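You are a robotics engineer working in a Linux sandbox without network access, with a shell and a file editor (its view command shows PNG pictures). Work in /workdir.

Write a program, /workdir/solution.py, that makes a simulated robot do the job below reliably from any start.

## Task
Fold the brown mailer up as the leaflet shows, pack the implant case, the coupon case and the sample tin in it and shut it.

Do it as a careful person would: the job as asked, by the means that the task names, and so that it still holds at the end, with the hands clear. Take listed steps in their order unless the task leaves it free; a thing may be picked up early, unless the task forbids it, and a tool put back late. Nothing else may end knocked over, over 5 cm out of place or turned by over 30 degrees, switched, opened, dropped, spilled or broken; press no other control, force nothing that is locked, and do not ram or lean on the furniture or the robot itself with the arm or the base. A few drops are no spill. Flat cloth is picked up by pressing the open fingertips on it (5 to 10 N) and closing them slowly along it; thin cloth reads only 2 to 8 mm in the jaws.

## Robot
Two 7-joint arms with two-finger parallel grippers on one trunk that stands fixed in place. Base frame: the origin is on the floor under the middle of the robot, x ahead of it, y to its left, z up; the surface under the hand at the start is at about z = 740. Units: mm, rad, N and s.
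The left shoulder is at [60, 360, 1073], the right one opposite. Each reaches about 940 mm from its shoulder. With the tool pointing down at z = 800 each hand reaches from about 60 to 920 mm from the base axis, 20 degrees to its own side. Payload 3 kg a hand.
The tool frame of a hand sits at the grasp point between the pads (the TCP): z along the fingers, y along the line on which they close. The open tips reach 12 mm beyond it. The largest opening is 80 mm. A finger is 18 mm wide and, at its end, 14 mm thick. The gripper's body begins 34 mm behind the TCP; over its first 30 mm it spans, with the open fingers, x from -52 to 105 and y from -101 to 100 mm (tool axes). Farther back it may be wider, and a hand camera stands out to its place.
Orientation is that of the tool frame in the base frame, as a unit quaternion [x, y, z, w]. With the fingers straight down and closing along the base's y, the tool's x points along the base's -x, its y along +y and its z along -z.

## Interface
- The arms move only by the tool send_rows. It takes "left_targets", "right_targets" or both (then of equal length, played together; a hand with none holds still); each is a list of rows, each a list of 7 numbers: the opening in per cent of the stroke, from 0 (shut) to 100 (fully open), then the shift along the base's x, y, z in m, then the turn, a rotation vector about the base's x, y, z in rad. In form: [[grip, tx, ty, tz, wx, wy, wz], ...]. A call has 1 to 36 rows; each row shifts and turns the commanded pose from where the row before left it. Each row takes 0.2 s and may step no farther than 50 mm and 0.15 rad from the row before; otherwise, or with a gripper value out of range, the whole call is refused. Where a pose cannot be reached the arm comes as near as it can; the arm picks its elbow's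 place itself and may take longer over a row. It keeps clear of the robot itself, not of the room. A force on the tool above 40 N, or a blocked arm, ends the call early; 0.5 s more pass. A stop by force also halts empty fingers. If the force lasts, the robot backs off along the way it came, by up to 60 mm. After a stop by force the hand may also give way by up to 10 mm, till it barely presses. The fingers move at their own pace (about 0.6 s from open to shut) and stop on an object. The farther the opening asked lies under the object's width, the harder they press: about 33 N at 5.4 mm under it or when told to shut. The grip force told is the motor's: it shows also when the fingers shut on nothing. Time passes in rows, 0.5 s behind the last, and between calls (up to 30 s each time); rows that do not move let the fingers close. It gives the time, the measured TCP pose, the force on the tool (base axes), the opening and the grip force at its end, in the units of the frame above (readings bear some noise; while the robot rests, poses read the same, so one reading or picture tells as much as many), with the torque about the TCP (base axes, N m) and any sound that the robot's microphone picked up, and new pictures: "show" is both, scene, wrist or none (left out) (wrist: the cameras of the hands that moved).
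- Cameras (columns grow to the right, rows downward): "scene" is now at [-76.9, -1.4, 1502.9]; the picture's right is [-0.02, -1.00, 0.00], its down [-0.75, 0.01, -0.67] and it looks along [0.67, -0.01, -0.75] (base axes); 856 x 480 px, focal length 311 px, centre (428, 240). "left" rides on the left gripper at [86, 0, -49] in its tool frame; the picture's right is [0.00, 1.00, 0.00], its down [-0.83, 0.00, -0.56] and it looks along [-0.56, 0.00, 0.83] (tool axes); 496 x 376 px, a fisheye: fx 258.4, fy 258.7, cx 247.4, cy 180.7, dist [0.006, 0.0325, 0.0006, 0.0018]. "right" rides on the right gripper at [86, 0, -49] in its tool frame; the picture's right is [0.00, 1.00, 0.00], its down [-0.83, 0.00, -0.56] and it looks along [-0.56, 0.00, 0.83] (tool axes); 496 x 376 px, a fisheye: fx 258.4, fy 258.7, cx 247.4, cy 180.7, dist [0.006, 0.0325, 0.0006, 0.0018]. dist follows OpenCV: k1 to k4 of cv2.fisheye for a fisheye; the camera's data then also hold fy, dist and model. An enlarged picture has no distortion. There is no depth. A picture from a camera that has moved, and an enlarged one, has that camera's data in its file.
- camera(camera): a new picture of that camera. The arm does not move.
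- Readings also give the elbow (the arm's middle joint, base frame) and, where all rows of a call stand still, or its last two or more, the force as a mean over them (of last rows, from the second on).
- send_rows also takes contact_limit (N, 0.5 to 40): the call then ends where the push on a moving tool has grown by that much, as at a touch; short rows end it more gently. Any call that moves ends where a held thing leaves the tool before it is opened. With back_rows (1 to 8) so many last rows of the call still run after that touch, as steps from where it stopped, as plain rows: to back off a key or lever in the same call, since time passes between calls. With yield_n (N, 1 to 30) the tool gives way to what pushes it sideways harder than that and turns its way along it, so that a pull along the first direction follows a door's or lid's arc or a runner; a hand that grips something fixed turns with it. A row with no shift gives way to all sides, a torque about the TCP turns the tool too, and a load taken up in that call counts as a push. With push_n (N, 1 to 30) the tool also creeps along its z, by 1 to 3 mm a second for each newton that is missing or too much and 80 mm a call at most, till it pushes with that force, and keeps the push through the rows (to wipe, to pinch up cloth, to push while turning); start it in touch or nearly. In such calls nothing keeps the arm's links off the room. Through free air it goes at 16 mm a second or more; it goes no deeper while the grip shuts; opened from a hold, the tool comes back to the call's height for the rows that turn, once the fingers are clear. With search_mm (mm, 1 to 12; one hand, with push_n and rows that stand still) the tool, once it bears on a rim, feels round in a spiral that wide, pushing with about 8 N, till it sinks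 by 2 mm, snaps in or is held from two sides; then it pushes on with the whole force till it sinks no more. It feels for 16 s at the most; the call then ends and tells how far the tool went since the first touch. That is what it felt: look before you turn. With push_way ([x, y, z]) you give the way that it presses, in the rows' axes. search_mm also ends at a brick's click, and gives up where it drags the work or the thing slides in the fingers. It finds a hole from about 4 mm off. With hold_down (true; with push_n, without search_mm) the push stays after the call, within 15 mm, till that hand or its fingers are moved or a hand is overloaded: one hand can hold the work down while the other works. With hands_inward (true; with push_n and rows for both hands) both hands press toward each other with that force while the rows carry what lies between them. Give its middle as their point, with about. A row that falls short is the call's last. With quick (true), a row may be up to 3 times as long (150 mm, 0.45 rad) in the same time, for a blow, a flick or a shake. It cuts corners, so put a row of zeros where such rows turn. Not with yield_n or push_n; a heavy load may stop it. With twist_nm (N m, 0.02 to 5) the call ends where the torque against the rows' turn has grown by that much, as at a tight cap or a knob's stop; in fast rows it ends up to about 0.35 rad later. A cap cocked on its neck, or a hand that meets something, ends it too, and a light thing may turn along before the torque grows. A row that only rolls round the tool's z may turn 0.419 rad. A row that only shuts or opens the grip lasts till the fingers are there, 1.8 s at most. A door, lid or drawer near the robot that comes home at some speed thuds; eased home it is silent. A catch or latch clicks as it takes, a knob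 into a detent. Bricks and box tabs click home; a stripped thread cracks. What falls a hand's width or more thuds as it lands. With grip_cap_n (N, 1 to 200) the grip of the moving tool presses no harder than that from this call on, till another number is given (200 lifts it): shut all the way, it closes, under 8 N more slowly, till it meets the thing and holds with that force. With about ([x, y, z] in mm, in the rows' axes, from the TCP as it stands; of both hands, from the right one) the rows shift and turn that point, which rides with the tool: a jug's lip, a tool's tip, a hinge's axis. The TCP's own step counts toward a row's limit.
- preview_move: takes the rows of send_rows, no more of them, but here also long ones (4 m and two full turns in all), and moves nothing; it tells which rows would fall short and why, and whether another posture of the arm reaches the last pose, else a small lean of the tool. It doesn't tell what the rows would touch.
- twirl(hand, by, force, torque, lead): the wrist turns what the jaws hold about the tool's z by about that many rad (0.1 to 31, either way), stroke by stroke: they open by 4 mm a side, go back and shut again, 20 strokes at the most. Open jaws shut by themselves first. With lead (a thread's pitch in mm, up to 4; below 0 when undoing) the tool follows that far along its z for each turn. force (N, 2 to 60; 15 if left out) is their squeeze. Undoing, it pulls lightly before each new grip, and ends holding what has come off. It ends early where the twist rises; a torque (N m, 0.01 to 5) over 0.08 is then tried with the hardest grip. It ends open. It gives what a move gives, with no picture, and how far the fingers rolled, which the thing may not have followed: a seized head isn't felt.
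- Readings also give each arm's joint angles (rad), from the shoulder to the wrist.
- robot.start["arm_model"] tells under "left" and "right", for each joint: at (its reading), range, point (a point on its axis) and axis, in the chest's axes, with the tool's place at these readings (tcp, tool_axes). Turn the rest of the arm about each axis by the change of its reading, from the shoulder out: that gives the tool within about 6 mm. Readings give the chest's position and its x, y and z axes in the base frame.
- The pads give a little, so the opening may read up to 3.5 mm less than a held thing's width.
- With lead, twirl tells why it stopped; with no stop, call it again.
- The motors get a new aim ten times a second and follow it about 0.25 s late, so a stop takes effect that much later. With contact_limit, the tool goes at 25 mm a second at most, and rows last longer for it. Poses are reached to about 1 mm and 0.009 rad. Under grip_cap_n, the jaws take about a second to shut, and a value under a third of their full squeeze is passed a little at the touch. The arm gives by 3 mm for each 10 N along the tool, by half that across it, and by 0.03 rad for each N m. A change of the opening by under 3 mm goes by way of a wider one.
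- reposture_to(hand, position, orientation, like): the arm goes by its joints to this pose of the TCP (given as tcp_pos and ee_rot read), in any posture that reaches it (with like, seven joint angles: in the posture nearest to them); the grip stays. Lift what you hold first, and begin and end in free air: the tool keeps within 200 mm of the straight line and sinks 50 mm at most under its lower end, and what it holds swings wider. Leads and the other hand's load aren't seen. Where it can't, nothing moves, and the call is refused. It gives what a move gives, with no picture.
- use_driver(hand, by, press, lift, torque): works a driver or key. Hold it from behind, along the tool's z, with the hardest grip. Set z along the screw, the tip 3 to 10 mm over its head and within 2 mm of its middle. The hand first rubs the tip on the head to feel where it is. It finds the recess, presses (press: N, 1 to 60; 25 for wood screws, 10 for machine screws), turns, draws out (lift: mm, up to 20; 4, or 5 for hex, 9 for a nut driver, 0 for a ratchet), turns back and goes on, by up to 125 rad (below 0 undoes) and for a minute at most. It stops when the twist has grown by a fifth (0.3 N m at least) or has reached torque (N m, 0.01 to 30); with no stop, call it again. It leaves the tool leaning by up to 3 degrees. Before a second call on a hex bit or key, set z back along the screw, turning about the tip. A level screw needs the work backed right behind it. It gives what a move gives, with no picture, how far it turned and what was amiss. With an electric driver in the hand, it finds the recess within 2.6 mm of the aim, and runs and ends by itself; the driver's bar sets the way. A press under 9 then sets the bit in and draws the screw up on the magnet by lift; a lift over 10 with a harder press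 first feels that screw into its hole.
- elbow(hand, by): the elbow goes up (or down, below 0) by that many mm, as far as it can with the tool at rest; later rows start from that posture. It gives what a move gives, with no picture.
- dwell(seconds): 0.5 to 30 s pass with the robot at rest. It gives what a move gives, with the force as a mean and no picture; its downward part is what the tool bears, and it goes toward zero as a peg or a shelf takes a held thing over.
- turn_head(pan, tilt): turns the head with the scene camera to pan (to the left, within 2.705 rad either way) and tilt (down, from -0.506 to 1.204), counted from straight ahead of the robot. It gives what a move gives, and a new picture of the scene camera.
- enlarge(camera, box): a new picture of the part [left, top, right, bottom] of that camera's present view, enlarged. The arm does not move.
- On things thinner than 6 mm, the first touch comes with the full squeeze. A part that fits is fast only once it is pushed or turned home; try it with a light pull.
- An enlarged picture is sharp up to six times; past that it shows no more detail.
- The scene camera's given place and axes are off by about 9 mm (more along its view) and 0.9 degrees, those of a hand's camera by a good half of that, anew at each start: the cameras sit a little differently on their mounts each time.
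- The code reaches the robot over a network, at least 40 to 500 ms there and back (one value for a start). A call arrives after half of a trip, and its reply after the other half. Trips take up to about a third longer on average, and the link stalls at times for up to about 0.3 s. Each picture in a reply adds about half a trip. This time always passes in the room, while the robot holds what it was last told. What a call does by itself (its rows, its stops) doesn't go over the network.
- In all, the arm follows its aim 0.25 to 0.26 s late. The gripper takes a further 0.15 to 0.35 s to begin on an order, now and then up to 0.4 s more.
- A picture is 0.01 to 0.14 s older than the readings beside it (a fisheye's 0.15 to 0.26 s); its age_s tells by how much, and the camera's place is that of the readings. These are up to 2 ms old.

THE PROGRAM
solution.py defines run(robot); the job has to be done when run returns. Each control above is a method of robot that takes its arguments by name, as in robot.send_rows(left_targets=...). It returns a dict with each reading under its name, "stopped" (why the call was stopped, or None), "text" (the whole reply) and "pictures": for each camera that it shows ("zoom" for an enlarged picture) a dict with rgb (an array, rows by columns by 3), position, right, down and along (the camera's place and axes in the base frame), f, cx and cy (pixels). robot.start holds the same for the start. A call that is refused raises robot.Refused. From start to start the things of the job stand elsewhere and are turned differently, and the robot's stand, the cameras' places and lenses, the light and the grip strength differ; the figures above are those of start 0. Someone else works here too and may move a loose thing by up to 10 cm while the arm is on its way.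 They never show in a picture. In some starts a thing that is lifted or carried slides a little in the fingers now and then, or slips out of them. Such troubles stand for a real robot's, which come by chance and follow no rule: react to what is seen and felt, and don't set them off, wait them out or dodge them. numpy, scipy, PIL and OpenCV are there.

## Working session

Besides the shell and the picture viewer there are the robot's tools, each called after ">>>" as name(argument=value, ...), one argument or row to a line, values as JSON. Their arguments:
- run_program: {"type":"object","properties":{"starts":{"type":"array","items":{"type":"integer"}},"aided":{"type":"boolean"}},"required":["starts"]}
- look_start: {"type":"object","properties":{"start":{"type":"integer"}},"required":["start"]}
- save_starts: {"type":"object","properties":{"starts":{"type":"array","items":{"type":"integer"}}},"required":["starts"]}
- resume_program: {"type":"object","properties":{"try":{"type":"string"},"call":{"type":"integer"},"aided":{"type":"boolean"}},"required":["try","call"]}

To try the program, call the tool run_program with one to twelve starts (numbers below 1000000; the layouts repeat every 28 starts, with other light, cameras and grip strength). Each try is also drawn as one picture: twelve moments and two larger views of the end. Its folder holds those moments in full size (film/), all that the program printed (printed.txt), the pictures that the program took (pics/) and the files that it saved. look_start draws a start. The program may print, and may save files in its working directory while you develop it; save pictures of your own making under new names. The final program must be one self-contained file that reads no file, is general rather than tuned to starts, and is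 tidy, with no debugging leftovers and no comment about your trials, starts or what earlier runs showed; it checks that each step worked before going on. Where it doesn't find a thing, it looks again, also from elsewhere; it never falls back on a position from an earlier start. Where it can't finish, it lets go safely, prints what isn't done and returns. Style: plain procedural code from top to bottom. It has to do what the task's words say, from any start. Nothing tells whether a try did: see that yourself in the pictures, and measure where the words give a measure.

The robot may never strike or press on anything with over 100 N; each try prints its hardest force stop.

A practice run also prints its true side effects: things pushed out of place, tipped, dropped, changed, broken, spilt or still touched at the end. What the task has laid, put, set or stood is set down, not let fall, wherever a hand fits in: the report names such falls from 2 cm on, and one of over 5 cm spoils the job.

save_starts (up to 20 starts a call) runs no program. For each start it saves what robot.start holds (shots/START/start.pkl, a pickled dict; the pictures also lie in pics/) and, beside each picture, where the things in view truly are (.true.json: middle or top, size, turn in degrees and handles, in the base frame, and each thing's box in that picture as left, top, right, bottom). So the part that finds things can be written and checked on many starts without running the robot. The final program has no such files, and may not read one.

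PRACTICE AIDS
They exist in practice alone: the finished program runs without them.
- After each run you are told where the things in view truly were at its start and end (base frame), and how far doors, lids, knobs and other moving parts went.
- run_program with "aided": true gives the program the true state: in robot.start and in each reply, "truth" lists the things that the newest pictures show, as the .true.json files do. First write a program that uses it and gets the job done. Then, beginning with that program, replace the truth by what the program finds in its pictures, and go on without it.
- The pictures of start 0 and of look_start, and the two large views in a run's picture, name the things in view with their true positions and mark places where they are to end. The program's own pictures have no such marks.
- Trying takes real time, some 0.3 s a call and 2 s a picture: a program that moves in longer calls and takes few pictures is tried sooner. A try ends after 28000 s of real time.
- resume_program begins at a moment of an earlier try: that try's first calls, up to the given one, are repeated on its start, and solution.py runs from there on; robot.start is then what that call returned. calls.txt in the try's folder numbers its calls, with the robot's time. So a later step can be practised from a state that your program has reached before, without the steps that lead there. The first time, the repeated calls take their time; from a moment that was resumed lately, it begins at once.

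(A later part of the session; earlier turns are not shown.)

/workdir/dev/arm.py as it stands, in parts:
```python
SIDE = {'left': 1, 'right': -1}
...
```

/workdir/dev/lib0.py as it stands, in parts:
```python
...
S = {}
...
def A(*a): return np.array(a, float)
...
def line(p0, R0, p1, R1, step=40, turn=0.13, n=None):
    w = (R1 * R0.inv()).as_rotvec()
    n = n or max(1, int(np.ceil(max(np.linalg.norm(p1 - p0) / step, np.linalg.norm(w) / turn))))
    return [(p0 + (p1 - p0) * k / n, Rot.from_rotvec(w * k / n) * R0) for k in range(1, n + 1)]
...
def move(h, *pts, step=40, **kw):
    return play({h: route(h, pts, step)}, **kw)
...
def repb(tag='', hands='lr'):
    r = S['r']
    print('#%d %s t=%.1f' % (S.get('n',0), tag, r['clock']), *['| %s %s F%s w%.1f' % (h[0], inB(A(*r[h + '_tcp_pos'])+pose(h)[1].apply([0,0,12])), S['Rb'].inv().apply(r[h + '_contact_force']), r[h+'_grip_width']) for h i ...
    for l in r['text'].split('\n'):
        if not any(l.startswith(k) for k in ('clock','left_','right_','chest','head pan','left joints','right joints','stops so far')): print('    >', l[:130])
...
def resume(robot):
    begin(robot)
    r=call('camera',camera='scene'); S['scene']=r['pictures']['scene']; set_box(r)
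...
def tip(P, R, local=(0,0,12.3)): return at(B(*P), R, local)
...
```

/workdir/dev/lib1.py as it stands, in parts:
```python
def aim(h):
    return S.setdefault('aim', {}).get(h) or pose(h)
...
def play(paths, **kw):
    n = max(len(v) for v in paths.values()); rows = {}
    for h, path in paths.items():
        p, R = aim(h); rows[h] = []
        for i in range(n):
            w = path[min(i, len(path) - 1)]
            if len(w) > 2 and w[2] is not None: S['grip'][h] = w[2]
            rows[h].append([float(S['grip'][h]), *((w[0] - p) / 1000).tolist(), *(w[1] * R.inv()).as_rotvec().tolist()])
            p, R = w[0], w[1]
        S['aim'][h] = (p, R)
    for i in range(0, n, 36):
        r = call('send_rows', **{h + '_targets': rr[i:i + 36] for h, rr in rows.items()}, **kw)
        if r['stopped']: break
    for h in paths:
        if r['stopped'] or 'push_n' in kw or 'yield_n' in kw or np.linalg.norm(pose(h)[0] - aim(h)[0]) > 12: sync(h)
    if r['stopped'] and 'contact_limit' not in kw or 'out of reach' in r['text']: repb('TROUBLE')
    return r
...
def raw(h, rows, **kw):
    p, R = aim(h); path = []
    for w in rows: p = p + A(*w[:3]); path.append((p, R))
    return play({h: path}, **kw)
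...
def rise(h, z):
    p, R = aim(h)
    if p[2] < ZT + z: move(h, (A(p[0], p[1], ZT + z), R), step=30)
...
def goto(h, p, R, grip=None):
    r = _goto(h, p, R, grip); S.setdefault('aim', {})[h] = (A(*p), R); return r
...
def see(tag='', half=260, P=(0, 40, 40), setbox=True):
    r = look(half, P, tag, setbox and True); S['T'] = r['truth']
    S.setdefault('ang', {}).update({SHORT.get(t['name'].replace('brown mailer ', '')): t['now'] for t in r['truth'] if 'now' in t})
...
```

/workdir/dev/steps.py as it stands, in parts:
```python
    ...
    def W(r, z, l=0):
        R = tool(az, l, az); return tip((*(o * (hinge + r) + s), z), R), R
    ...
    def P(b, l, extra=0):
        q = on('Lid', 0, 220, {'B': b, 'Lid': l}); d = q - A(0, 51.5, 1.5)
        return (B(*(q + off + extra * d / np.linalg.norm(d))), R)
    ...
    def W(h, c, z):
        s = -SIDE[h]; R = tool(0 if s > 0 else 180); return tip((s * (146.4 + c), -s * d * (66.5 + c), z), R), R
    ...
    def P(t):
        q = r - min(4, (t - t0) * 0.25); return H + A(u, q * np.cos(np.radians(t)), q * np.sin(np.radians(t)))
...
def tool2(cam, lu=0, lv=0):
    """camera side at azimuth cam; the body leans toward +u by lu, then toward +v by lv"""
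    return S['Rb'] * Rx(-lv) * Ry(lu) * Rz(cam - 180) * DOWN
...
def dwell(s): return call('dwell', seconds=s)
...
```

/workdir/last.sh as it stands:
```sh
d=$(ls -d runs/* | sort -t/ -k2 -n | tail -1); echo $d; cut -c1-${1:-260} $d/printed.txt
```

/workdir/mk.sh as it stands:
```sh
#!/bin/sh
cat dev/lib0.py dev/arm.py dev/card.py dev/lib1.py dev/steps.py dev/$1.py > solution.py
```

>>> resume_program(
  try="041_start13",
  call=59,
  aided=true,
)

```text
start 13: the program crashed; ended at 106 s after 8 calls; force stops 0; side effects: lab box flap is still touched; lab box right side is still touched; picture: runs/044_start13/film.png
truly, at the start (base frame, mm): brown mailer middle [507.0, 42.0, 741.0], turned -115.0 degrees; implant case middle [521.0, 401.0, 749.0], turned -108.0 degrees; brown mailer inside top [511.0, 40.0, 743.0], turned -115.0 degrees; coupon case middle [466.0, -266.0, 748.0], turned -75.0 degrees; sample tin middle [633.0, -331.0, 749.0], turned -96.0 degrees; brown mailer left wall top middle [577.0, 193.0, 741.0], turned to -0.0 degrees (shut 90.0, open 0.0); brown mailer left inner wall middle [592.0, 226.0, 741.0], turned to -0.0 degrees (shut 90.0, open 0.0); brown mailer left outer wall middle [561.0, 158.0, 741.0], turned to -0.0 degrees (shut 90.0, open 0.0); brown mailer left back ear middle [631.0, 109.0, 741.0], turned to 0.0 degrees (shut 90.0, open 0.0); brown mailer left front ear middle [478.0, 180.0, 741.0], turned to -0.0 degrees (shut 90.0, open 0.0); brown mailer left lid wing middle [706.0, 68.0, 741.0], turned to 0.0 degrees (shut 90.0, open 0.0); brown mailer right lid wing middle [616.0, -127.0, 741.0], turned to 0.0 degrees (shut 90.0, open 0.0); brown mailer back wall middle [585.0, 6.0, 741.0],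 turned to -0.0 degrees (shut 90.0, open 0.0); brown mailer front wall middle [429.0, 78.0, 741.0], turned to 0.0 degrees (shut 90.0, open 0.0); brown mailer lid middle [662.0, -30.0, 741.0], turned to -0.0 degrees (shut 90.0, open 0.0); brown mailer right back ear middle [536.0, -96.0, 741.0], turned to 0.0 degrees (shut 90.0, open 0.0)
truly, at the end (base frame, mm): brown mailer middle [429.0, 48.0, 742.0], turned -92.0 degrees; implant case middle [521.0, 401.0, 749.0], turned -108.0 degrees; brown mailer inside top [433.0, 48.0, 743.0], turned -92.0 degrees; sample tin middle [633.0, -331.0, 749.0], turned -96.0 degrees; brown mailer right wall top middle [423.0, -118.0, 741.0], turned to 2.2 degrees (shut 90.0, open 0.0); brown mailer right outer wall middle [424.0, -80.0, 741.0], turned to 0.1 degrees (shut 90.0, open 0.0); brown mailer right inner wall middle [422.0, -154.0, 743.0], turned to 0.0 degrees (shut 90.0, open 0.0); brown mailer tuck flap middle [480.0, 46.0, 941.0], turned to 3.0 degrees (shut 90.0, open 0.0); brown mailer right back ear middle [480.0, -66.0, 774.0], turned to 0.8 degrees (shut 90.0, open 0.0); brown mailer right front ear middle [363.0, -62.0, 773.0], turned to -0.9 degrees (shut 90.0, open 0.0); brown mailer lid middle [485.0, 46.0, 860.0], turned to 9.1 degrees (shut 90.0, open 0.0); brown mailer right lid wing middle [482.0, -62.0, 859.0], turned to 0.0 degrees (shut 90.0, open 0.0); brown mailer back wall middle [484.0, 46.0, 776.0], turned to 83.7 degrees (shut 90.0, open 0.0); brown mailer front wall middle [367.0, 50.0, 775.0], turned to 72.6 degrees (shut 90.0, open 0.0); brown mailer left lid wing middle [489.0, 153.0, 860.0], turned to 0.2 degrees (shut 90.0, open 0.0); brown mailer left back ear middle [487.0, 159.0, 775.0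], turned to 0.2 degrees (shut 90.0, open 0.0)
truly, parts that move: brown mailer left wall top turns from 90 (shut) to 0 (open) degrees: -0 at the start, -0 to -0 on the way, -0 at the end; brown mailer left inner wall turns from 90 (shut) to 0 (open) degrees: -0 at the start, -0 to -0 on the way, -0 at the end; brown mailer left outer wall turns from 90 (shut) to 0 (open) degrees: -0 at the start, -0 to 0.2 on the way, 0.1 at the end; brown mailer left back ear turns from 90 (shut) to 0 (open) degrees: 0 at the start, 0 to 0.2 on the way, 0.2 at the end; brown mailer left front ear turns from 90 (shut) to 0 (open) degrees: -0 at the start, -0.9 to -0 on the way, -0.9 at the end; brown mailer left lid wing turns from 90 (shut) to 0 (open) degrees: 0 at the start, 0 to 0.2 on the way, 0.2 at the end; brown mailer right lid wing turns from 90 (shut) to 0 (open) degrees: 0 at the start, 0 to 0 on the way, 0 at the end; brown mailer back wall turns from 90 (shut) to 0 (open) degrees: -0 at the start, -0 to 83.7 on the way, 83.7 at the end
#6 90 t=105.6 | l [ 32.9  11.8 204.7] F[-1.1  1.5  0.3] w80.0 | r [153.    1.9   5.5] F[-0.8  1.1 24.7] w59.9
     #7 ang: tR=2 T=3 eRB=1 eRF=-1 Lid=9 B=84 F=73 box [0. 0. 2.] yaw -92 tilt 0
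Traceback (most recent call last):
  File "solution.py", line 470, in run
    rise('left',200); raise_back(); lid_back('left',S['ang']['B'])
                      ~~~~~~~~~~^^
  File "solution.py", line 458, in raise_back
    play({h: [P(t, 229) for t in range(84, 40, -7)] + [P(42, 260, 0), P(42, 290, 0)]}); see('free', 260, (0, 50, 120), False)
    ~~~~^^^^^^^^^^^^^^^^^^^^^^^^^^^^^^^^^^^^^^^^^^^^^^^^^^^^^^^^^^^^^^^^^^^^^^^^^^^^^^
  File "solution.py", line 247, in play
    r = call('send_rows', **{h + '_targets': rr[i:i + 36] for h, rr in rows.items()}, **kw)
  File "solution.py", line 13, in call
    r = getattr(S['robot'], name)(**kw)
Refused: row 8 steps farther than a row can; nothing moved
```

```bash
cd /workdir; ./last.sh
```

```text
runs/044_start13
#6 90 t=105.6 | l [ 32.9  11.8 204.7] F[-1.1  1.5  0.3] w80.0 | r [153.    1.9   5.5] F[-0.8  1.1 24.7] w59.9
     #7 ang: tR=2 T=3 eRB=1 eRF=-1 Lid=9 B=84 F=73 box [0. 0. 2.] yaw -92 tilt 0
Traceback (most recent call last):
  File "solution.py", line 470, in run
    rise('left',200); raise_back(); lid_back('left',S['ang']['B'])
                      ~~~~~~~~~~^^
  File "solution.py", line 458, in raise_back
    play({h: [P(t, 229) for t in range(84, 40, -7)] + [P(42, 260, 0), P(42, 290, 0)]}); see('free', 260, (0, 50, 120), False)
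    ~~~~^^^^^^^^^^^^^^^^^^^^^^^^^^^^^^^^^^^^^^^^^^^^^^^^^^^^^^^^^^^^^^^^^^^^^^^^^^^^^^
  File "solution.py", line 247, in play
    r = call('send_rows', **{h + '_targets': rr[i:i + 36] for h, rr in rows.items()}, **kw)
  File "solution.py", line 13, in call
    r = getattr(S['robot'], name)(**kw)
Refused: row 8 steps farther than a row can; nothing moved
```

```bash
cd /workdir; python - <<'E'
s=open('dev/lib1.py').read()
s=s.replace("""    n = max(len(v) for v in paths.values()); rows = {}
""","""    rows = {}
    for h in paths:
        fine, last = [], aim(h)
        for w in paths[h]: fine += [x + tuple(w[2:3]) for x in line(last[0], last[1], w[0], w[1], 45, 0.14)]; last = w
        paths[h] = fine
    n = max(len(v) for v in paths.values())
""")
open('dev/lib1.py','w').write(s)
s=open('dev/steps.py').read()
s=s.replace("range(84, 40, -7)] + [P(42, 260, 0), P(42, 290, 0)]}); see(","range(84, 38, -7)]}); raw(h, [[0, 0, 20]] * 4); see(")
open('dev/steps.py','w').write(s)
E
./mk.sh e29
```

```text
(no output)
```

>>> resume_program(
  try="041_start13",
  call=59,
  aided=true,
)

```text
start 13: the program ran to its end; ended at 141 s after 30 calls; force stops 0; side effects: lab box right side is still touched; picture: runs/045_start13/film.png
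truly, at the start (base frame, mm): brown mailer middle [507.0, 42.0, 741.0], turned -115.0 degrees; implant case middle [521.0, 401.0, 749.0], turned -108.0 degrees; brown mailer inside top [511.0, 40.0, 743.0], turned -115.0 degrees; coupon case middle [466.0, -266.0, 748.0], turned -75.0 degrees; sample tin middle [633.0, -331.0, 749.0], turned -96.0 degrees; brown mailer left wall top middle [577.0, 193.0, 741.0], turned to -0.0 degrees (shut 90.0, open 0.0); brown mailer left inner wall middle [592.0, 226.0, 741.0], turned to -0.0 degrees (shut 90.0, open 0.0); brown mailer left outer wall middle [561.0, 158.0, 741.0], turned to -0.0 degrees (shut 90.0, open 0.0); brown mailer left back ear middle [631.0, 109.0, 741.0], turned to 0.0 degrees (shut 90.0, open 0.0); brown mailer left front ear middle [478.0, 180.0, 741.0], turned to -0.0 degrees (shut 90.0, open 0.0); brown mailer left lid wing middle [706.0, 68.0, 741.0], turned to 0.0 degrees (shut 90.0, open 0.0); brown mailer right lid wing middle [616.0, -127.0, 741.0], turned to 0.0 degrees (shut 90.0, open 0.0); brown mailer back wall middle [585.0, 6.0, 741.0], turned to -0.0 degrees (shut 90.0, open 0.0); brown mailer front wall middle [429.0, 78.0, 741.0], turned to 0.0 degrees (shut 90.0, open 0.0); brown mailer lid middle [662.0, -30.0, 741.0], turned to -0.0 degrees (shut 90.0, open 0.0); brown mailer right back ear middle [536.0, -96.0, 741.0], turned to 0.0 degrees (shut 90.0, open 0.0)
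truly, at the end (base frame, mm): brown mailer middle [423.0, 49.0, 742.0], turned -90.0 degrees; implant case middle [521.0, 401.0, 749.0], turned -108.0 degrees; brown mailer inside top [427.0, 49.0, 743.0], turned -90.0 degrees; sample tin middle [633.0, -331.0, 749.0], turned -96.0 degrees; brown mailer right wall top middle [422.0, -117.0, 741.0], turned to 2.3 degrees (shut 90.0, open 0.0); brown mailer right outer wall middle [422.0, -79.0, 741.0], turned to -0.2 degrees (shut 90.0, open 0.0); brown mailer right inner wall middle [422.0, -154.0, 743.0], turned to 0.0 degrees (shut 90.0, open 0.0); brown mailer right back ear middle [484.0, -64.0, 773.0], turned to -1.3 degrees (shut 90.0, open 0.0); brown mailer right front ear middle [361.0, -64.0, 773.0], turned to -0.9 degrees (shut 90.0, open 0.0); brown mailer left lid wing middle [542.0, 155.0, 821.0], turned to -1.3 degrees (shut 90.0, open 0.0); brown mailer right lid wing middle [541.0, -59.0, 821.0], turned to 0.0 degrees (shut 90.0, open 0.0); brown mailer tuck flap middle [619.0, 48.0, 844.0], turned to 1.3 degrees (shut 90.0, open 0.0); brown mailer back wall middle [484.0, 48.0, 775.0], turned to 73.9 degrees (shut 90.0, open 0.0); brown mailer front wall middle [361.0, 49.0, 774.0], turned to 72.5 degrees (shut 90.0, open 0.0); brown mailer left back ear middle [485.0, 161.0, 773.0], turned to -1.3 degrees (shut 90.0, open 0.0); brown mailer lid middle [542.0, 48.0, 821.0], turned to -58.2 degrees (shut 90.0, open 0.0)
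truly, parts that move: brown mailer left wall top turns from 90 (shut) to 0 (open) degrees: -0 at the start, -0 to -0 on the way, -0 at the end; brown mailer left inner wall turns from 90 (shut) to 0 (open) degrees: -0 at the start, -0 to -0 on the way, -0 at the end; brown mailer left outer wall turns from 90 (shut) to 0 (open) degrees: -0 at the start, -0 to 0.4 on the way, 0 at the end; brown mailer left back ear turns from 90 (shut) to 0 (open) degrees: 0 at the start, -11.5 to 0.2 on the way, -1.3 at the end; brown mailer left front ear turns from 90 (shut) to 0 (open) degrees: -0 at the start, -0.9 to -0 on the way, -0.9 at the end; brown mailer left lid wing turns from 90 (shut) to 0 (open) degrees: 0 at the start, -2.4 to 0.2 on the way, -1.3 at the end; brown mailer right lid wing turns from 90 (shut) to 0 (open) degrees: 0 at the start, 0 to 0 on the way, 0 at the end; brown mailer back wall turns from 90 (shut) to 0 (open) degrees: -0 at the start, -0 to 141.7 on the way, 73.9 at the end
#6 90 t=105.6 | l [ 32.9  11.8 204.7] F[-1.1  1.5  0.3] w80.0 | r [153.    1.9   5.5] F[-0.8  1.1 24.7] w59.9
     #7 ang: tR=2 T=3 eRB=1 eRF=-1 Lid=9 B=84 F=73 box [0. 0. 2.] yaw -92 tilt 0
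    free #10 ang: tR=2 eRF=-1 eRB=1 T=1 Lid=1 F=73 B=40 box [0. 0. 2.] yaw -92 tilt 0
    astride #13 ang: tR=3 eRF=-1 eRB=1 T=1 B=38 F=72 box [-0.9 -4.   2. ] yaw -91 tilt 0
#14 pinched t=115.7 | l [-76.8 161.9  96.3] F[ 0.9 -1.1  0.5] w2.6 | r [152.8   1.5   5.5] F[-0.1  1.1 26.3] w59.9
#15 (47.5, -25) t=118.1 | l [-76.7 171.7  82.4] F[-1.6  3.7  0.3] w2.6 | r [152.9   1.3   5.4] F[-0.3  1.7 25.6] w59.9
     #16 ang: tR=2 eRF=-1 eRB=1 Lid=-15 T=1 B=39 F=72 box [-0.8 -5.   4. ] yaw -90 tilt 1
#17 (75, -50) t=120.7 | l [-78.6 141.6 101.3] F[-2.4  5.5  1.5] w2.6 | r [152.8   1.    5.4] F[-0.3  0.5 24.2] w59.9
     #18 ang: tR=2 eRB=1 eRF=-1 Lid=-41 T=1 B=67 F=72 box [-0.8 -7.   2. ] yaw -90 tilt 0
#19 (110, -80) t=123.9 | l [-77.2  96.2 107.4] F[-4.6  3.2  6.8] w2.6 | r [152.9   0.9   5.4] F[ 0.5  0.  25.5] w59.9
     #20 ang: tR=2 wL=-2 eRB=1 eRF=-1 Lid=-75 T=1 B=104 box [-0.8 -7.   1. ] yaw -90 tilt 0
#21 (135, -100) t=126.5 | l [-75.8  64.8  96.2] F[-1.7 -2.   9.3] w2.7 | r [152.9   0.9   5.4] F[ 0.4 -1.1 24.9] w59.9
     #22 ang: tR=2 wL=-2 eRF=-1 Lid=-99 T=1 B=131 box [-0.8 -7.   1. ] yaw -90 tilt 0
#23 (146, -108) t=128.3 | l [-75.5  55.5  91.7] F[-1.2  2.1 13. ] w2.8 | r [153.    0.9   5.4] F[ 0.6 -0.9 23.5] w59.9
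     #24 ang: tR=2 wL=-2 eRB=-7 eRF=-1 eLB=-6 Lid=-106 T=1 B=140 box [-0.8 -7.   1. ] yaw -90 tilt 0
#26 (87, -61) t=137.2 | l [-76.9 123.9 104. ] F[-2.8  1.   3. ] w2.5 | r [153.3   0.9   5.3] F[ 0.3 -0.6 24.7] w59.9
     #27 ang: tR=2 wL=-1 eRB=-1 eRF=-1 Lid=-59 T=1 eLB=-1 B=84 F=72 box [-0.8 -6.   1. ] yaw -90 tilt 0
    free #30 ang: tR=2 eRB=-1 eRF=-1 wL=-1 T=1 B=74 F=72 eLB=-1 Lid=-58 box [-0.8 -6.   2. ] yaw -90 tilt 0
```

```bash
cd /workdir; ./last.sh
```

```text
runs/045_start13
#6 90 t=105.6 | l [ 32.9  11.8 204.7] F[-1.1  1.5  0.3] w80.0 | r [153.    1.9   5.5] F[-0.8  1.1 24.7] w59.9
     #7 ang: tR=2 T=3 eRB=1 eRF=-1 Lid=9 B=84 F=73 box [0. 0. 2.] yaw -92 tilt 0
    free #10 ang: tR=2 eRF=-1 eRB=1 T=1 Lid=1 F=73 B=40 box [0. 0. 2.] yaw -92 tilt 0
    astride #13 ang: tR=3 eRF=-1 eRB=1 T=1 B=38 F=72 box [-0.9 -4.   2. ] yaw -91 tilt 0
#14 pinched t=115.7 | l [-76.8 161.9  96.3] F[ 0.9 -1.1  0.5] w2.6 | r [152.8   1.5   5.5] F[-0.1  1.1 26.3] w59.9
#15 (47.5, -25) t=118.1 | l [-76.7 171.7  82.4] F[-1.6  3.7  0.3] w2.6 | r [152.9   1.3   5.4] F[-0.3  1.7 25.6] w59.9
     #16 ang: tR=2 eRF=-1 eRB=1 Lid=-15 T=1 B=39 F=72 box [-0.8 -5.   4. ] yaw -90 tilt 1
#17 (75, -50) t=120.7 | l [-78.6 141.6 101.3] F[-2.4  5.5  1.5] w2.6 | r [152.8   1.    5.4] F[-0.3  0.5 24.2] w59.9
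     #18 ang: tR=2 eRB=1 eRF=-1 Lid=-41 T=1 B=67 F=72 box [-0.8 -7.   2. ] yaw -90 tilt 0
#19 (110, -80) t=123.9 | l [-77.2  96.2 107.4] F[-4.6  3.2  6.8] w2.6 | r [152.9   0.9   5.4] F[ 0.5  0.  25.5] w59.9
     #20 ang: tR=2 wL=-2 eRB=1 eRF=-1 Lid=-75 T=1 B=104 box [-0.8 -7.   1. ] yaw -90 tilt 0
#21 (135, -100) t=126.5 | l [-75.8  64.8  96.2] F[-1.7 -2.   9.3] w2.7 | r [152.9   0.9   5.4] F[ 0.4 -1.1 24.9] w59.9
     #22 ang: tR=2 wL=-2 eRF=-1 Lid=-99 T=1 B=131 box [-0.8 -7.   1. ] yaw -90 tilt 0
#23 (146, -108) t=128.3 | l [-75.5  55.5  91.7] F[-1.2  2.1 13. ] w2.8 | r [153.    0.9   5.4] F[ 0.6 -0.9 23.5] w59.9
     #24 ang: tR=2 wL=-2 eRB=-7 eRF=-1 eLB=-6 Lid=-106 T=1 B=140 box [-0.8 -7.   1. ] yaw -90 tilt 0
#26 (87, -61) t=137.2 | l [-76.9 123.9 104. ] F[-2.8  1.   3. ] w2.5 | r [153.3   0.9   5.3] F[ 0.3 -0.6 24.7] w59.9
     #27 ang: tR=2 wL=-1 eRB=-1 eRF=-1 Lid=-59 T=1 eLB=-1 B=84 F=72 box [-0.8 -6.   1. ] yaw -90 tilt 0
    free #30 ang: tR=2 eRB=-1 eRF=-1 wL=-1 T=1 B=74 F=72 eLB=-1 Lid=-58 box [-0.8 -6.   2. ] yaw -90 tilt 0
```

```bash
cd /workdir; python mont.py 45 4 0.45 all; tail -3 runs/045_start13/calls.txt
```

```text
(1540, 648) 12
87 139.2 s send_rows
88 141.0 s send_rows
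89 141.2 s enlarge
```

View /workdir/pics/m.png

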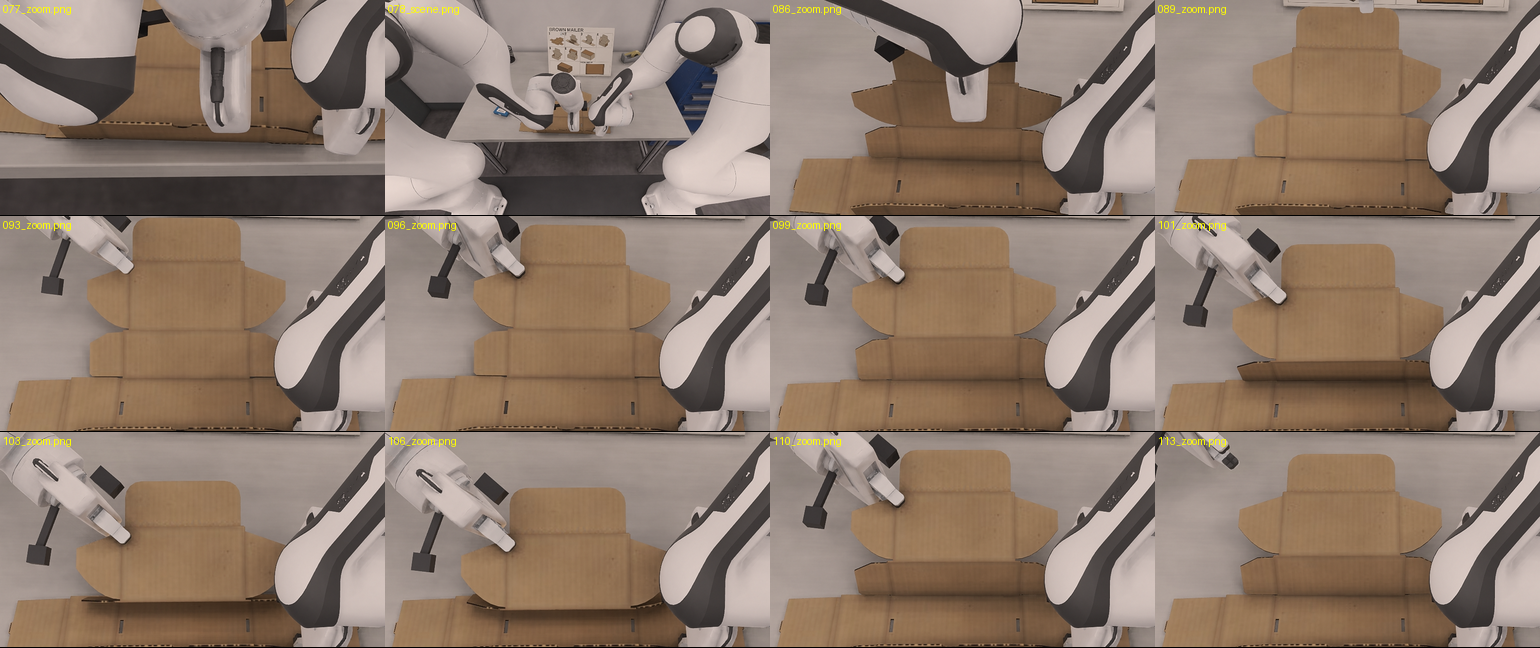

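```bash
cd /workdir
cat >> dev/steps.py <<'E'
EAR = [(130, 88, 48), (130, 58, 48), (123, 30, 47), (108, 16, 44), (90, 18, 41), (80, 27, 40), (75, 38, 40), (73, 46, 40)]
def ear(h, t, first=False):
    s = -SIDE[h]; R = tool2(-90); W = lambda p, dz=0: (tip((s * p[0], t * p[1], p[2] + dz), R), R)
    if first: goto(h, *W(EAR[0], 110), 0)
    move(h, W(EAR[0], 70), W(EAR[0]), step=20)
    for p in EAR[1:]: move(h, W(p), step=6); repb(str(p), h[0]); see('', 200, (0, 0, 40), False)
    move(h, W((82, 20, 44)), W((106, 12, 48)), W((126, 20, 52)), step=10); move(h, W((126, 20, 118)), step=20); see('free', 200, (0, 0, 40), False)
E
cat > dev/e30.py <<'E'
def run(robot):
    resume(robot); S['grip']={'left':60,'right':75}
    rise('left',220); ear('left',1,True); ear('left',-1)
E
./mk.sh e30
```

```text
(no output)
```

>>> resume_program(
  try="045_start13",
  call=89,
  aided=true,
)

```text
start 13: the program ran to its end; ended at 182 s after 40 calls; force stops 1, the hardest at 44 N; side effects: lab box right side is still touched; lab box right front ear is still touched; picture: runs/046_start13/film.png
truly, at the start (base frame, mm): brown mailer middle [507.0, 42.0, 741.0], turned -115.0 degrees; implant case middle [521.0, 401.0, 749.0], turned -108.0 degrees; brown mailer inside top [511.0, 40.0, 743.0], turned -115.0 degrees; coupon case middle [466.0, -266.0, 748.0], turned -75.0 degrees; sample tin middle [633.0, -331.0, 749.0], turned -96.0 degrees; brown mailer left wall top middle [577.0, 193.0, 741.0], turned to -0.0 degrees (shut 90.0, open 0.0); brown mailer left inner wall middle [592.0, 226.0, 741.0], turned to -0.0 degrees (shut 90.0, open 0.0); brown mailer left outer wall middle [561.0, 158.0, 741.0], turned to -0.0 degrees (shut 90.0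, open 0.0); brown mailer left back ear middle [631.0, 109.0, 741.0], turned to 0.0 degrees (shut 90.0, open 0.0); brown mailer left front ear middle [478.0, 180.0, 741.0], turned to -0.0 degrees (shut 90.0, open 0.0); brown mailer left lid wing middle [706.0, 68.0, 741.0], turned to 0.0 degrees (shut 90.0, open 0.0); brown mailer right lid wing middle [616.0, -127.0, 741.0], turned to 0.0 degrees (shut 90.0, open 0.0); brown mailer back wall middle [585.0, 6.0, 741.0], turned to -0.0 degrees (shut 90.0, open 0.0); brown mailer front wall middle [429.0, 78.0, 741.0], turned to 0.0 degrees (shut 90.0, open 0.0); brown mailer lid middle [662.0, -30.0, 741.0], turned to -0.0 degrees (shut 90.0, open 0.0); brown mailer right back ear middle [536.0, -96.0, 741.0], turned to 0.0 degrees (shut 90.0, open 0.0)
truly, at the end (base frame, mm): brown mailer middle [401.0, 29.0, 745.0], turned -81.0 degrees; implant case middle [521.0, 401.0, 749.0], turned -108.0 degrees; brown mailer inside top [405.0, 29.0, 746.0], turned -81.0 degrees; sample tin middle [633.0, -331.0, 749.0], turned -96.0 degrees; brown mailer right outer wall middle [422.0, -97.0, 741.0], turned to 1.9 degrees (shut 90.0, open 0.0); brown mailer right wall top middle [428.0, -135.0, 742.0], turned to 0.8 degrees (shut 90.0, open 0.0); brown mailer right inner wall middle [434.0, -171.0, 742.0], turned to -0.0 degrees (shut 90.0, open 0.0); brown mailer right front ear middle [358.0, -93.0, 772.0], turned to 0.1 degrees (shut 90.0, open 0.0); brown mailer right back ear middle [481.0, -73.0, 772.0], turned to -3.4 degrees (shut 90.0, open 0.0); brown mailer left back ear middle [437.0, 147.0, 782.0], turned to 15.8 degrees (shut 90.0, open 0.0); brown mailer left lid wing middle [505.0, 148.0, 806.0], turned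 to -35.0 degrees (shut 90.0, open 0.0); brown mailer left outer wall middle [380.0, 155.0, 748.0], turned to -1.9 degrees (shut 90.0, open 0.0); brown mailer left wall top middle [374.0, 192.0, 748.0], turned to 0.8 degrees (shut 90.0, open 0.0); brown mailer left front ear middle [321.0, 129.0, 779.0], turned to -0.8 degrees (shut 90.0, open 0.0); brown mailer left inner wall middle [368.0, 229.0, 749.0], turned to 1.0 degrees (shut 90.0, open 0.0); brown mailer right lid wing middle [537.0, -60.0, 814.0], turned to 0.0 degrees (shut 90.0, open 0.0)
truly, parts that move: brown mailer left wall top turns from 90 (shut) to 0 (open) degrees: -0 at the start, -0 to 9.3 on the way, 0.8 at the end; brown mailer left inner wall turns from 90 (shut) to 0 (open) degrees: -0 at the start, -0 to 1.2 on the way, 1 at the end; brown mailer left outer wall turns from 90 (shut) to 0 (open) degrees: -0 at the start, -13.7 to 0.4 on the way, -1.9 at the end; brown mailer left back ear turns from 90 (shut) to 0 (open) degrees: 0 at the start, -12.6 to 34.1 on the way, 15.8 at the end; brown mailer left front ear turns from 90 (shut) to 0 (open) degrees: -0 at the start, -0.9 to -0 on the way, -0.8 at the end; brown mailer left lid wing turns from 90 (shut) to 0 (open) degrees: 0 at the start, -67.5 to 0.2 on the way, -35 at the end; brown mailer right lid wing turns from 90 (shut) to 0 (open) degrees: 0 at the start, 0 to 0 on the way, 0 at the end; brown mailer back wall turns from 90 (shut) to 0 (open) degrees: -0 at the start, -0 to 142.3 on the way, 73.8 at the end
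49.8] F[-3.4  2.8  3.9] w13.9 | r [159.6   2.5   7.1] F[ 2.8 -0.8 10.7] w59.9
    > stopped in row 3 (left hand): the force on the tool passed its limit at 44 N (the readings are from after the stop); the commanded
#12 (90, 18, 41) t=155.4 | l [-116.8   23.1   49.8] F[-3.4  2.8  3.9] w13.9
    > stopped in row 3 (left hand): the force on the tool passed its limit at 44 N (the readings are from after the stop); the commanded
     #13 ang: tR=1 eLB=12 wL=-14 eRB=-1 iL=1 B=86 eLF=-1 box [ 22. -20.   2.] yaw -80 tilt 0
#14 (80, 27, 40) t=157.6 | l [-88.8  28.9  42.7] F[-27.8   1.4  15. ] w0.0
     #15 ang: eLB=34 tR=1 wL=-38 eRB=-6 eRF=3 iL=1 eLF=-1 B=95 box [ 33. -11.   2.] yaw -85 tilt 0
#16 (75, 38, 40) t=159.0 | l [-82.9  36.8  41.5] F[-26.8  -0.5  10. ] w0.0
     #17 ang: eLB=34 tR=1 wL=-56 eRB=-8 eRF=4 B=95 iL=1 box [ 34. -10.   2.] yaw -86 tilt 0
#18 (73, 46, 40) t=160.1 | l [-79.1  45.5  40.3] F[-23.3  -0.7   5.8] w0.0
     #19 ang: eLB=18 tR=1 wL=-68 eRB=-10 eRF=4 B=94 iL=1 box [34. -7.  2.] yaw -87 tilt 0
    free #22 ang: oR=2 tR=1 eRB=-3 eLB=16 wL=-35 oL=-2 tL=1 iL=1 B=74 box [ 21. -22.   5.] yaw -80 tilt 2
#24 (130, 58, 48) t=168.9 | l [-128.9  -59.4   46.9] F[0.  0.8 0.7] w0.0
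     #25 ang: oR=2 tR=1 tL=1 oL=-2 eLF=-1 iL=1 eRB=-3 eLB=16 wL=-35 box [ 20. -21.   5.] yaw -81 tilt 2
#26 (123, 30, 47) t=170.7 | l [-122.2  -31.4   46.6] F[-0.8 -0.3  0.3] w0.0
     #27 ang: oR=2 tR=1 oL=-2 eLB=16 tL=1 eRB=-3 iL=1 eLF=-1 wL=-35 box [ 20. -21.   5.] yaw -81 tilt 2
#28 (108, 16, 44) t=172.3 | l [-105.7  -17.8   43.5] F[-0.  -0.5  0.7] w0.0
     #29 ang: oR=2 tR=1 eLB=16 oL=-2 tL=1 eRB=-3 eLF=-1 iL=1 wL=-35 B=74 box [ 20. -21.   5.] yaw -81 tilt 2
#30 (90, 18, 41) t=173.9 | l [-86.9 -20.1  40.6] F[ 0.5  0.6 -0.5] w0.0
     #31 ang: oR=2 tR=1 eLB=16 oL=-2 eRB=-3 tL=1 eLF=-1 wL=-35 iL=1 B=74 box [ 20. -21.   5.] yaw -81 tilt 2
#32 (80, 27, 40) t=175.2 | l [-78.4 -28.4  39.5] F[0.3 0.3 0.4] w0.0
     #33 ang: oR=2 tR=1 eLB=16 oL=-2 eRB=-3 eLF=-1 tL=1 iL=1 B=74 wL=-35 box [ 20. -21.   5.] yaw -81 tilt 2
#34 (75, 38, 40) t=176.6 | l [-73.3 -39.8  38.7] F[-0.1 -1.2 -0.6] w0.0
     #35 ang: oR=2 tR=1 oL=-2 eLB=16 eLF=-1 eRB=-3 tL=1 F=71 iL=1 B=74 box [ 20. -21.   5.] yaw -81 tilt 2
#36 (73, 46, 40) t=177.8 | l [-71.6 -47.2  39.3] F[-0.3  0.  -0.5] w0.0
     #37 ang: oR=2 tR=1 oL=-2 eLF=-1 eLB=16 eRB=-3 tL=1 F=71 iL=1 B=74 box [ 20. -21.   5.] yaw -81 tilt 2
    free #40 ang: oR=2 tR=1 eRB=-3 eLB=16 wL=-35 oL=-2 tL=1 eLF=-1 iL=1 box [ 20. -21.   5.] yaw -81 tilt 2
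```

```bash
cd /workdir; ./last.sh | head -20
```

```text
runs/046_start13
#6 (130, 58, 48) t=150.8 | l [-130.1   60.1   48.2] F[0.7 0.7 0.6] w0.0
     #7 ang: tR=2 eLB=7 wL=-12 eRB=-1 eRF=-1 eLF=-1 box [0. 0. 2.] yaw -90 tilt 0
#8 (123, 30, 47) t=152.6 | l [-125.    32.    48.9] F[-6.1  5.4  6.1] w0.0
     #9 ang: tR=2 eLB=25 oR=2 wL=-18 eRB=-1 oL=-6 eRF=-1 tL=4 eLF=-1 iL=1 box [ 1. -2.  4.] yaw -89 tilt 2
#10 (108, 16, 44) t=154.2 | l [-117.    20.2   48.6] F[-26.1   7.7  15.5] w0.0
     #11 ang: tR=2 eLB=27 oR=2 eRB=-2 wL=-30 oL=-14 tL=9 eRF=-1 eLF=-1 iL=1 box [ 4. -4.  8.] yaw -89 tilt 3
#12 TROUBLE t=155.4 | l [-116.8   23.1   49.8] F[-3.4  2.8  3.9] w13.9 | r [159.6   2.5   7.1] F[ 2.8 -0.8 10.7] w59.9
    > stopped in row 3 (left hand): the force on the tool passed its limit at 44 N (the readings are from after the stop); the commanded
#12 (90, 18, 41) t=155.4 | l [-116.8   23.1   49.8] F[-3.4  2.8  3.9] w13.9
    > stopped in row 3 (left hand): the force on the tool passed its limit at 44 N (the readings are from after the stop); the commanded
     #13 ang: tR=1 eLB=12 wL=-14 eRB=-1 iL=1 B=86 eLF=-1 box [ 22. -20.   2.] yaw -80 tilt 0
#14 (80, 27, 40) t=157.6 | l [-88.8  28.9  42.7] F[-27.8   1.4  15. ] w0.0
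     #15 ang: eLB=34 tR=1 wL=-38 eRB=-6 eRF=3 iL=1 eLF=-1 B=95 box [ 33. -11.   2.] yaw -85 tilt 0
#16 (75, 38, 40) t=159.0 | l [-82.9  36.8  41.5] F[-26.8  -0.5  10. ] w0.0
     #17 ang: eLB=34 tR=1 wL=-56 eRB=-8 eRF=4 B=95 iL=1 box [ 34. -10.   2.] yaw -86 tilt 0
#18 (73, 46, 40) t=160.1 | l [-79.1  45.5  40.3] F[-23.3  -0.7   5.8] w0.0
     #19 ang: eLB=18 tR=1 wL=-68 eRB=-10 eRF=4 B=94 iL=1 box [34. -7.  2.] yaw -87 tilt 0
    free #22 ang: oR=2 tR=1 eRB=-3 eLB=16 wL=-35 oL=-2 tL=1 iL=1 B=74 box [ 21. -22.   5.] yaw -80 tilt 2
#24 (130, 58, 48) t=168.9 | l [-128.9  -59.4   46.9] F[0.  0.8 0.7] w0.0
```

```bash
cd /workdir
cat >> dev/steps.py <<'E'
def ear_pose(s, t, u, v, va, z):
    """outer finger at (u, v), inner finger at va, for the corner (s, t)"""
    psi = np.arcsin((v - va) / 94); c = A(s * (u - 47 * np.cos(psi)), t * (v + va) / 2, z)
    R = tool2(-90 + s * t * np.degrees(psi)); return tip(c, R), R
EAR = [(128, 93, 35, 46), (128, 84, 50, 46), (128, 60, 50, 46), (124, 38, 50, 46), (110, 22, 50, 44), (92, 20, 46, 42), (78, 28, 44, 42), (69, 38, 44, 42)]
def ear(h, t, first=False):
    s = -SIDE[h]; W = lambda p, dz=0: ear_pose(s, t, *p[:3], p[3] + dz)
    if first: goto(h, *W(EAR[0], 110), 100)
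    move(h, W(EAR[0], 70), W(EAR[0]), step=20)
    for p in EAR[1:]:
        r = move(h, W(p), step=6); repb(str(p), h[0]); see('', 200, (0, 0, 40), False)
        if r['stopped']: raise SystemExit
    dwell(2)
    move(h, W((80, 24, 38, 44)), W((104, 16, 34, 46)), W((124, 20, 30, 50)), step=10); move(h, W((124, 20, 30, 116)), step=20); see('free', 200, (0, 0, 40), False)
E
./mk.sh e30
```

```text
(no output)
```

>>> resume_program(
  try="045_start13",
  call=89,
  aided=true,
)

```text
start 13: the program ran to its end; ended at 184 s after 42 calls; force stops 0; side effects: lab box right side is still touched; lab box right roll is still touched; picture: runs/047_start13/film.png
truly, at the start (base frame, mm): brown mailer middle [507.0, 42.0, 741.0], turned -115.0 degrees; implant case middle [521.0, 401.0, 749.0], turned -108.0 degrees; brown mailer inside top [511.0, 40.0, 743.0], turned -115.0 degrees; coupon case middle [466.0, -266.0, 748.0], turned -75.0 degrees; sample tin middle [633.0, -331.0, 749.0], turned -96.0 degrees; brown mailer left wall top middle [577.0, 193.0, 741.0], turned to -0.0 degrees (shut 90.0, open 0.0); brown mailer left inner wall middle [592.0, 226.0, 741.0], turned to -0.0 degrees (shut 90.0, open 0.0); brown mailer left outer wall middle [561.0, 158.0, 741.0], turned to -0.0 degrees (shut 90.0, open 0.0); brown mailer left back ear middle [631.0, 109.0, 741.0], turned to 0.0 degrees (shut 90.0, open 0.0); brown mailer left front ear middle [478.0, 180.0, 741.0], turned to -0.0 degrees (shut 90.0, open 0.0); brown mailer left lid wing middle [706.0, 68.0, 741.0], turned to 0.0 degrees (shut 90.0, open 0.0); brown mailer right lid wing middle [616.0, -127.0, 741.0], turned to 0.0 degrees (shut 90.0, open 0.0); brown mailer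 back wall middle [585.0, 6.0, 741.0], turned to -0.0 degrees (shut 90.0, open 0.0); brown mailer front wall middle [429.0, 78.0, 741.0], turned to 0.0 degrees (shut 90.0, open 0.0); brown mailer lid middle [662.0, -30.0, 741.0], turned to -0.0 degrees (shut 90.0, open 0.0); brown mailer right back ear middle [536.0, -96.0, 741.0], turned to 0.0 degrees (shut 90.0, open 0.0)
truly, at the end (base frame, mm): brown mailer middle [422.0, 49.0, 742.0], turned -90.0 degrees; implant case middle [521.0, 401.0, 749.0], turned -108.0 degrees; brown mailer inside top [426.0, 49.0, 743.0], turned -90.0 degrees; sample tin middle [633.0, -331.0, 749.0], turned -96.0 degrees; brown mailer right wall top middle [422.0, -117.0, 741.0], turned to 2.1 degrees (shut 90.0, open 0.0); brown mailer right outer wall middle [422.0, -79.0, 741.0], turned to -0.1 degrees (shut 90.0, open 0.0); brown mailer right inner wall middle [422.0, -154.0, 743.0], turned to -0.0 degrees (shut 90.0, open 0.0); brown mailer right back ear middle [489.0, -64.0, 771.0], turned to -1.1 degrees (shut 90.0, open 0.0); brown mailer right front ear middle [354.0, -64.0, 770.0], turned to -0.8 degrees (shut 90.0, open 0.0); brown mailer left front ear middle [373.0, 143.0, 781.0], turned to 77.8 degrees (shut 90.0, open 0.0); brown mailer left back ear middle [469.0, 143.0, 781.0], turned to 79.9 degrees (shut 90.0, open 0.0); brown mailer front wall middle [353.0, 49.0, 771.0], turned to 60.2 degrees (shut 90.0, open 0.0); brown mailer left outer wall middle [422.0, 177.0, 742.0], turned to 0.0 degrees (shut 90.0, open 0.0); brown mailer right lid wing middle [555.0, -58.0, 800.0], turned to 0.0 degrees (shut 90.0, open 0.0); brown mailer back wall middle [490.0, 49.0, 772.0], turned to 62.0 degrees (shut 90.0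, open 0.0); brown mailer left wall top middle [422.0, 215.0, 742.0], turned to -0.0 degrees (shut 90.0, open 0.0)
truly, parts that move: brown mailer left wall top turns from 90 (shut) to 0 (open) degrees: -0 at the start, -0 to -0 on the way, -0 at the end; brown mailer left inner wall turns from 90 (shut) to 0 (open) degrees: -0 at the start, -0 to -0 on the way, -0 at the end; brown mailer left outer wall turns from 90 (shut) to 0 (open) degrees: -0 at the start, -0 to 0.1 on the way, 0 at the end; brown mailer left back ear turns from 90 (shut) to 0 (open) degrees: 0 at the start, -1.2 to 142.5 on the way, 79.9 at the end; brown mailer left front ear turns from 90 (shut) to 0 (open) degrees: -0 at the start, -0.8 to 139.9 on the way, 77.8 at the end; brown mailer left lid wing turns from 90 (shut) to 0 (open) degrees: 0 at the start, -22.7 to 0 on the way, -5.3 at the end; brown mailer right lid wing turns from 90 (shut) to 0 (open) degrees: 0 at the start, 0 to 0 on the way, 0 at the end; brown mailer back wall turns from 90 (shut) to 0 (open) degrees: -0 at the start, -0 to 76.7 on the way, 62 at the end
0.3  0.3] w80.1
     #7 ang: tR=2 eLB=2 wL=-5 eRB=-1 eRF=-1 B=67 Lid=-66 eLF=-1 box [0. 0. 2.] yaw -90 tilt 0
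#8 (128, 60, 50, 46) t=152.4 | l [-80.7  55.5  45.7] F[-2.2 -0.5 -0.1] w80.1
     #9 ang: tR=2 eLB=25 wL=-5 eRB=-1 eRF=-1 B=77 Lid=-66 eLF=-1 box [0. 0. 2.] yaw -90 tilt 0
#10 (124, 38, 50, 46) t=153.6 | l [-77.1  44.7  45.8] F[-1.1 -0.3  2.8] w80.1
     #11 ang: tR=2 eLB=54 eRB=-1 wL=-5 eRF=-1 B=77 Lid=-66 eLF=-1 box [0. 0. 2.] yaw -90 tilt 0
#12 (110, 22, 50, 44) t=155.0 | l [-66.2  36.9  44.4] F[-0.8  1.2  0.3] w80.1
     #13 ang: tR=2 eLB=77 B=75 eRB=-1 eRF=-1 wL=-5 Lid=-65 eLF=-1 box [0. 0. 2.] yaw -90 tilt 0
#14 (92, 20, 46, 42) t=156.6 | l [-46.7  33.1  42.2] F[0.2 0.6 0.1] w80.1
     #15 ang: tR=2 eLB=100 B=73 eRB=-1 eRF=-1 Lid=-65 wL=-5 F=72 eLF=-1 box [0. 0. 2.] yaw -90 tilt 0
#16 (78, 28, 44, 42) t=158.0 | l [-32.1  34.8  41.7] F[-1.2 -1.  -0.4] w80.1
     #17 ang: tR=2 B=69 eLB=123 eRB=-1 eRF=-1 Lid=-65 F=72 wL=-5 eLF=-1 box [0. 0. 2.] yaw -90 tilt 0
#18 (69, 38, 44, 42) t=159.2 | l [-22.1  40.5  41.8] F[-0.8  0.   0.2] w80.1
     #19 ang: tR=2 B=62 eLB=142 eRF=-1 eRB=-1 Lid=-65 F=72 wL=-5 eLF=-1 box [0. 0. 2.] yaw -90 tilt 0
    free #23 ang: tR=2 eRF=-1 eRB=-1 eLB=80 B=62 wL=-5 eLF=-1 Lid=-65 box [0. 0. 2.] yaw -90 tilt 0
#25 (128, 84, 50, 46) t=169.4 | l [-84.9 -66.   45.2] F[ 0.4 -0.1  0.2] w80.1
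     #26 ang: tR=2 eLF=-1 eRF=-1 eRB=-1 F=72 eLB=80 box [0. 0. 2.] yaw -90 tilt 0
#27 (128, 60, 50, 46) t=170.8 | l [-80.8 -55.   46.7] F[-0.2  0.4  0.4] w80.1
     #28 ang: tR=2 eLF=25 eRF=-1 eRB=-1 F=78 eLB=80 box [0. 0. 2.] yaw -90 tilt 0
#29 (124, 38, 50, 46) t=172.0 | l [-76.9 -44.1  46.4] F[-1.7  0.6  0.5] w80.1
     #30 ang: tR=2 eLF=54 eRF=-1 eRB=-1 F=78 eLB=80 B=62 box [0. 0. 2.] yaw -90 tilt 0
#31 (110, 22, 50, 44) t=173.3 | l [-64.7 -35.7  44.4] F[-0.6 -0.3 -0.6] w80.1
     #32 ang: tR=2 eLF=79 F=76 eRF=-1 eRB=-1 eLB=80 B=62 box [0. 0. 2.] yaw -90 tilt 0
#33 (92, 20, 46, 42) t=175.1 | l [-45.5 -31.7  41.7] F[-0.1 -0.2 -0.3] w80.1
     #34 ang: tR=2 eLF=100 F=69 eRB=-1 eRF=-1 eLB=80 B=62 box [0. 0. 2.] yaw -90 tilt 0
#35 (78, 28, 44, 42) t=176.4 | l [-31.4 -36.1  41.7] F[-1.  -0.1  0.8] w80.1
     #36 ang: tR=2 F=64 eLF=123 eRB=-1 eRF=-1 eLB=80 B=62 box [0. 0. 2.] yaw -90 tilt 0
#37 (69, 38, 44, 42) t=177.6 | l [-22.1 -39.6  41.8] F[-1.3  0.   0.4] w80.1
     #38 ang: tR=2 F=59 eLF=140 eRB=-1 eRF=-1 B=62 eLB=80 box [0. 0. 2.] yaw -90 tilt 1
    free #42 ang: tR=2 eRB=-1 eRF=-1 eLF=78 eLB=80 F=60 B=62 box [0. 0. 2.] yaw -90 tilt 0
```

```bash
cd /workdir; ./last.sh | head -12
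```

```text
runs/047_start13
#6 (128, 84, 50, 46) t=150.3 | l [-82.7  68.6  45. ] F[-0.1  0.3  0.3] w80.1
     #7 ang: tR=2 eLB=2 wL=-5 eRB=-1 eRF=-1 B=67 Lid=-66 eLF=-1 box [0. 0. 2.] yaw -90 tilt 0
#8 (128, 60, 50, 46) t=152.4 | l [-80.7  55.5  45.7] F[-2.2 -0.5 -0.1] w80.1
     #9 ang: tR=2 eLB=25 wL=-5 eRB=-1 eRF=-1 B=77 Lid=-66 eLF=-1 box [0. 0. 2.] yaw -90 tilt 0
#10 (124, 38, 50, 46) t=153.6 | l [-77.1  44.7  45.8] F[-1.1 -0.3  2.8] w80.1
     #11 ang: tR=2 eLB=54 eRB=-1 wL=-5 eRF=-1 B=77 Lid=-66 eLF=-1 box [0. 0. 2.] yaw -90 tilt 0
#12 (110, 22, 50, 44) t=155.0 | l [-66.2  36.9  44.4] F[-0.8  1.2  0.3] w80.1
     #13 ang: tR=2 eLB=77 B=75 eRB=-1 eRF=-1 wL=-5 Lid=-65 eLF=-1 box [0. 0. 2.] yaw -90 tilt 0
#14 (92, 20, 46, 42) t=156.6 | l [-46.7  33.1  42.2] F[0.2 0.6 0.1] w80.1
     #15 ang: tR=2 eLB=100 B=73 eRB=-1 eRF=-1 Lid=-65 wL=-5 F=72 eLF=-1 box [0. 0. 2.] yaw -90 tilt 0
#16 (78, 28, 44, 42) t=158.0 | l [-32.1  34.8  41.7] F[-1.2 -1.  -0.4] w80.1
```

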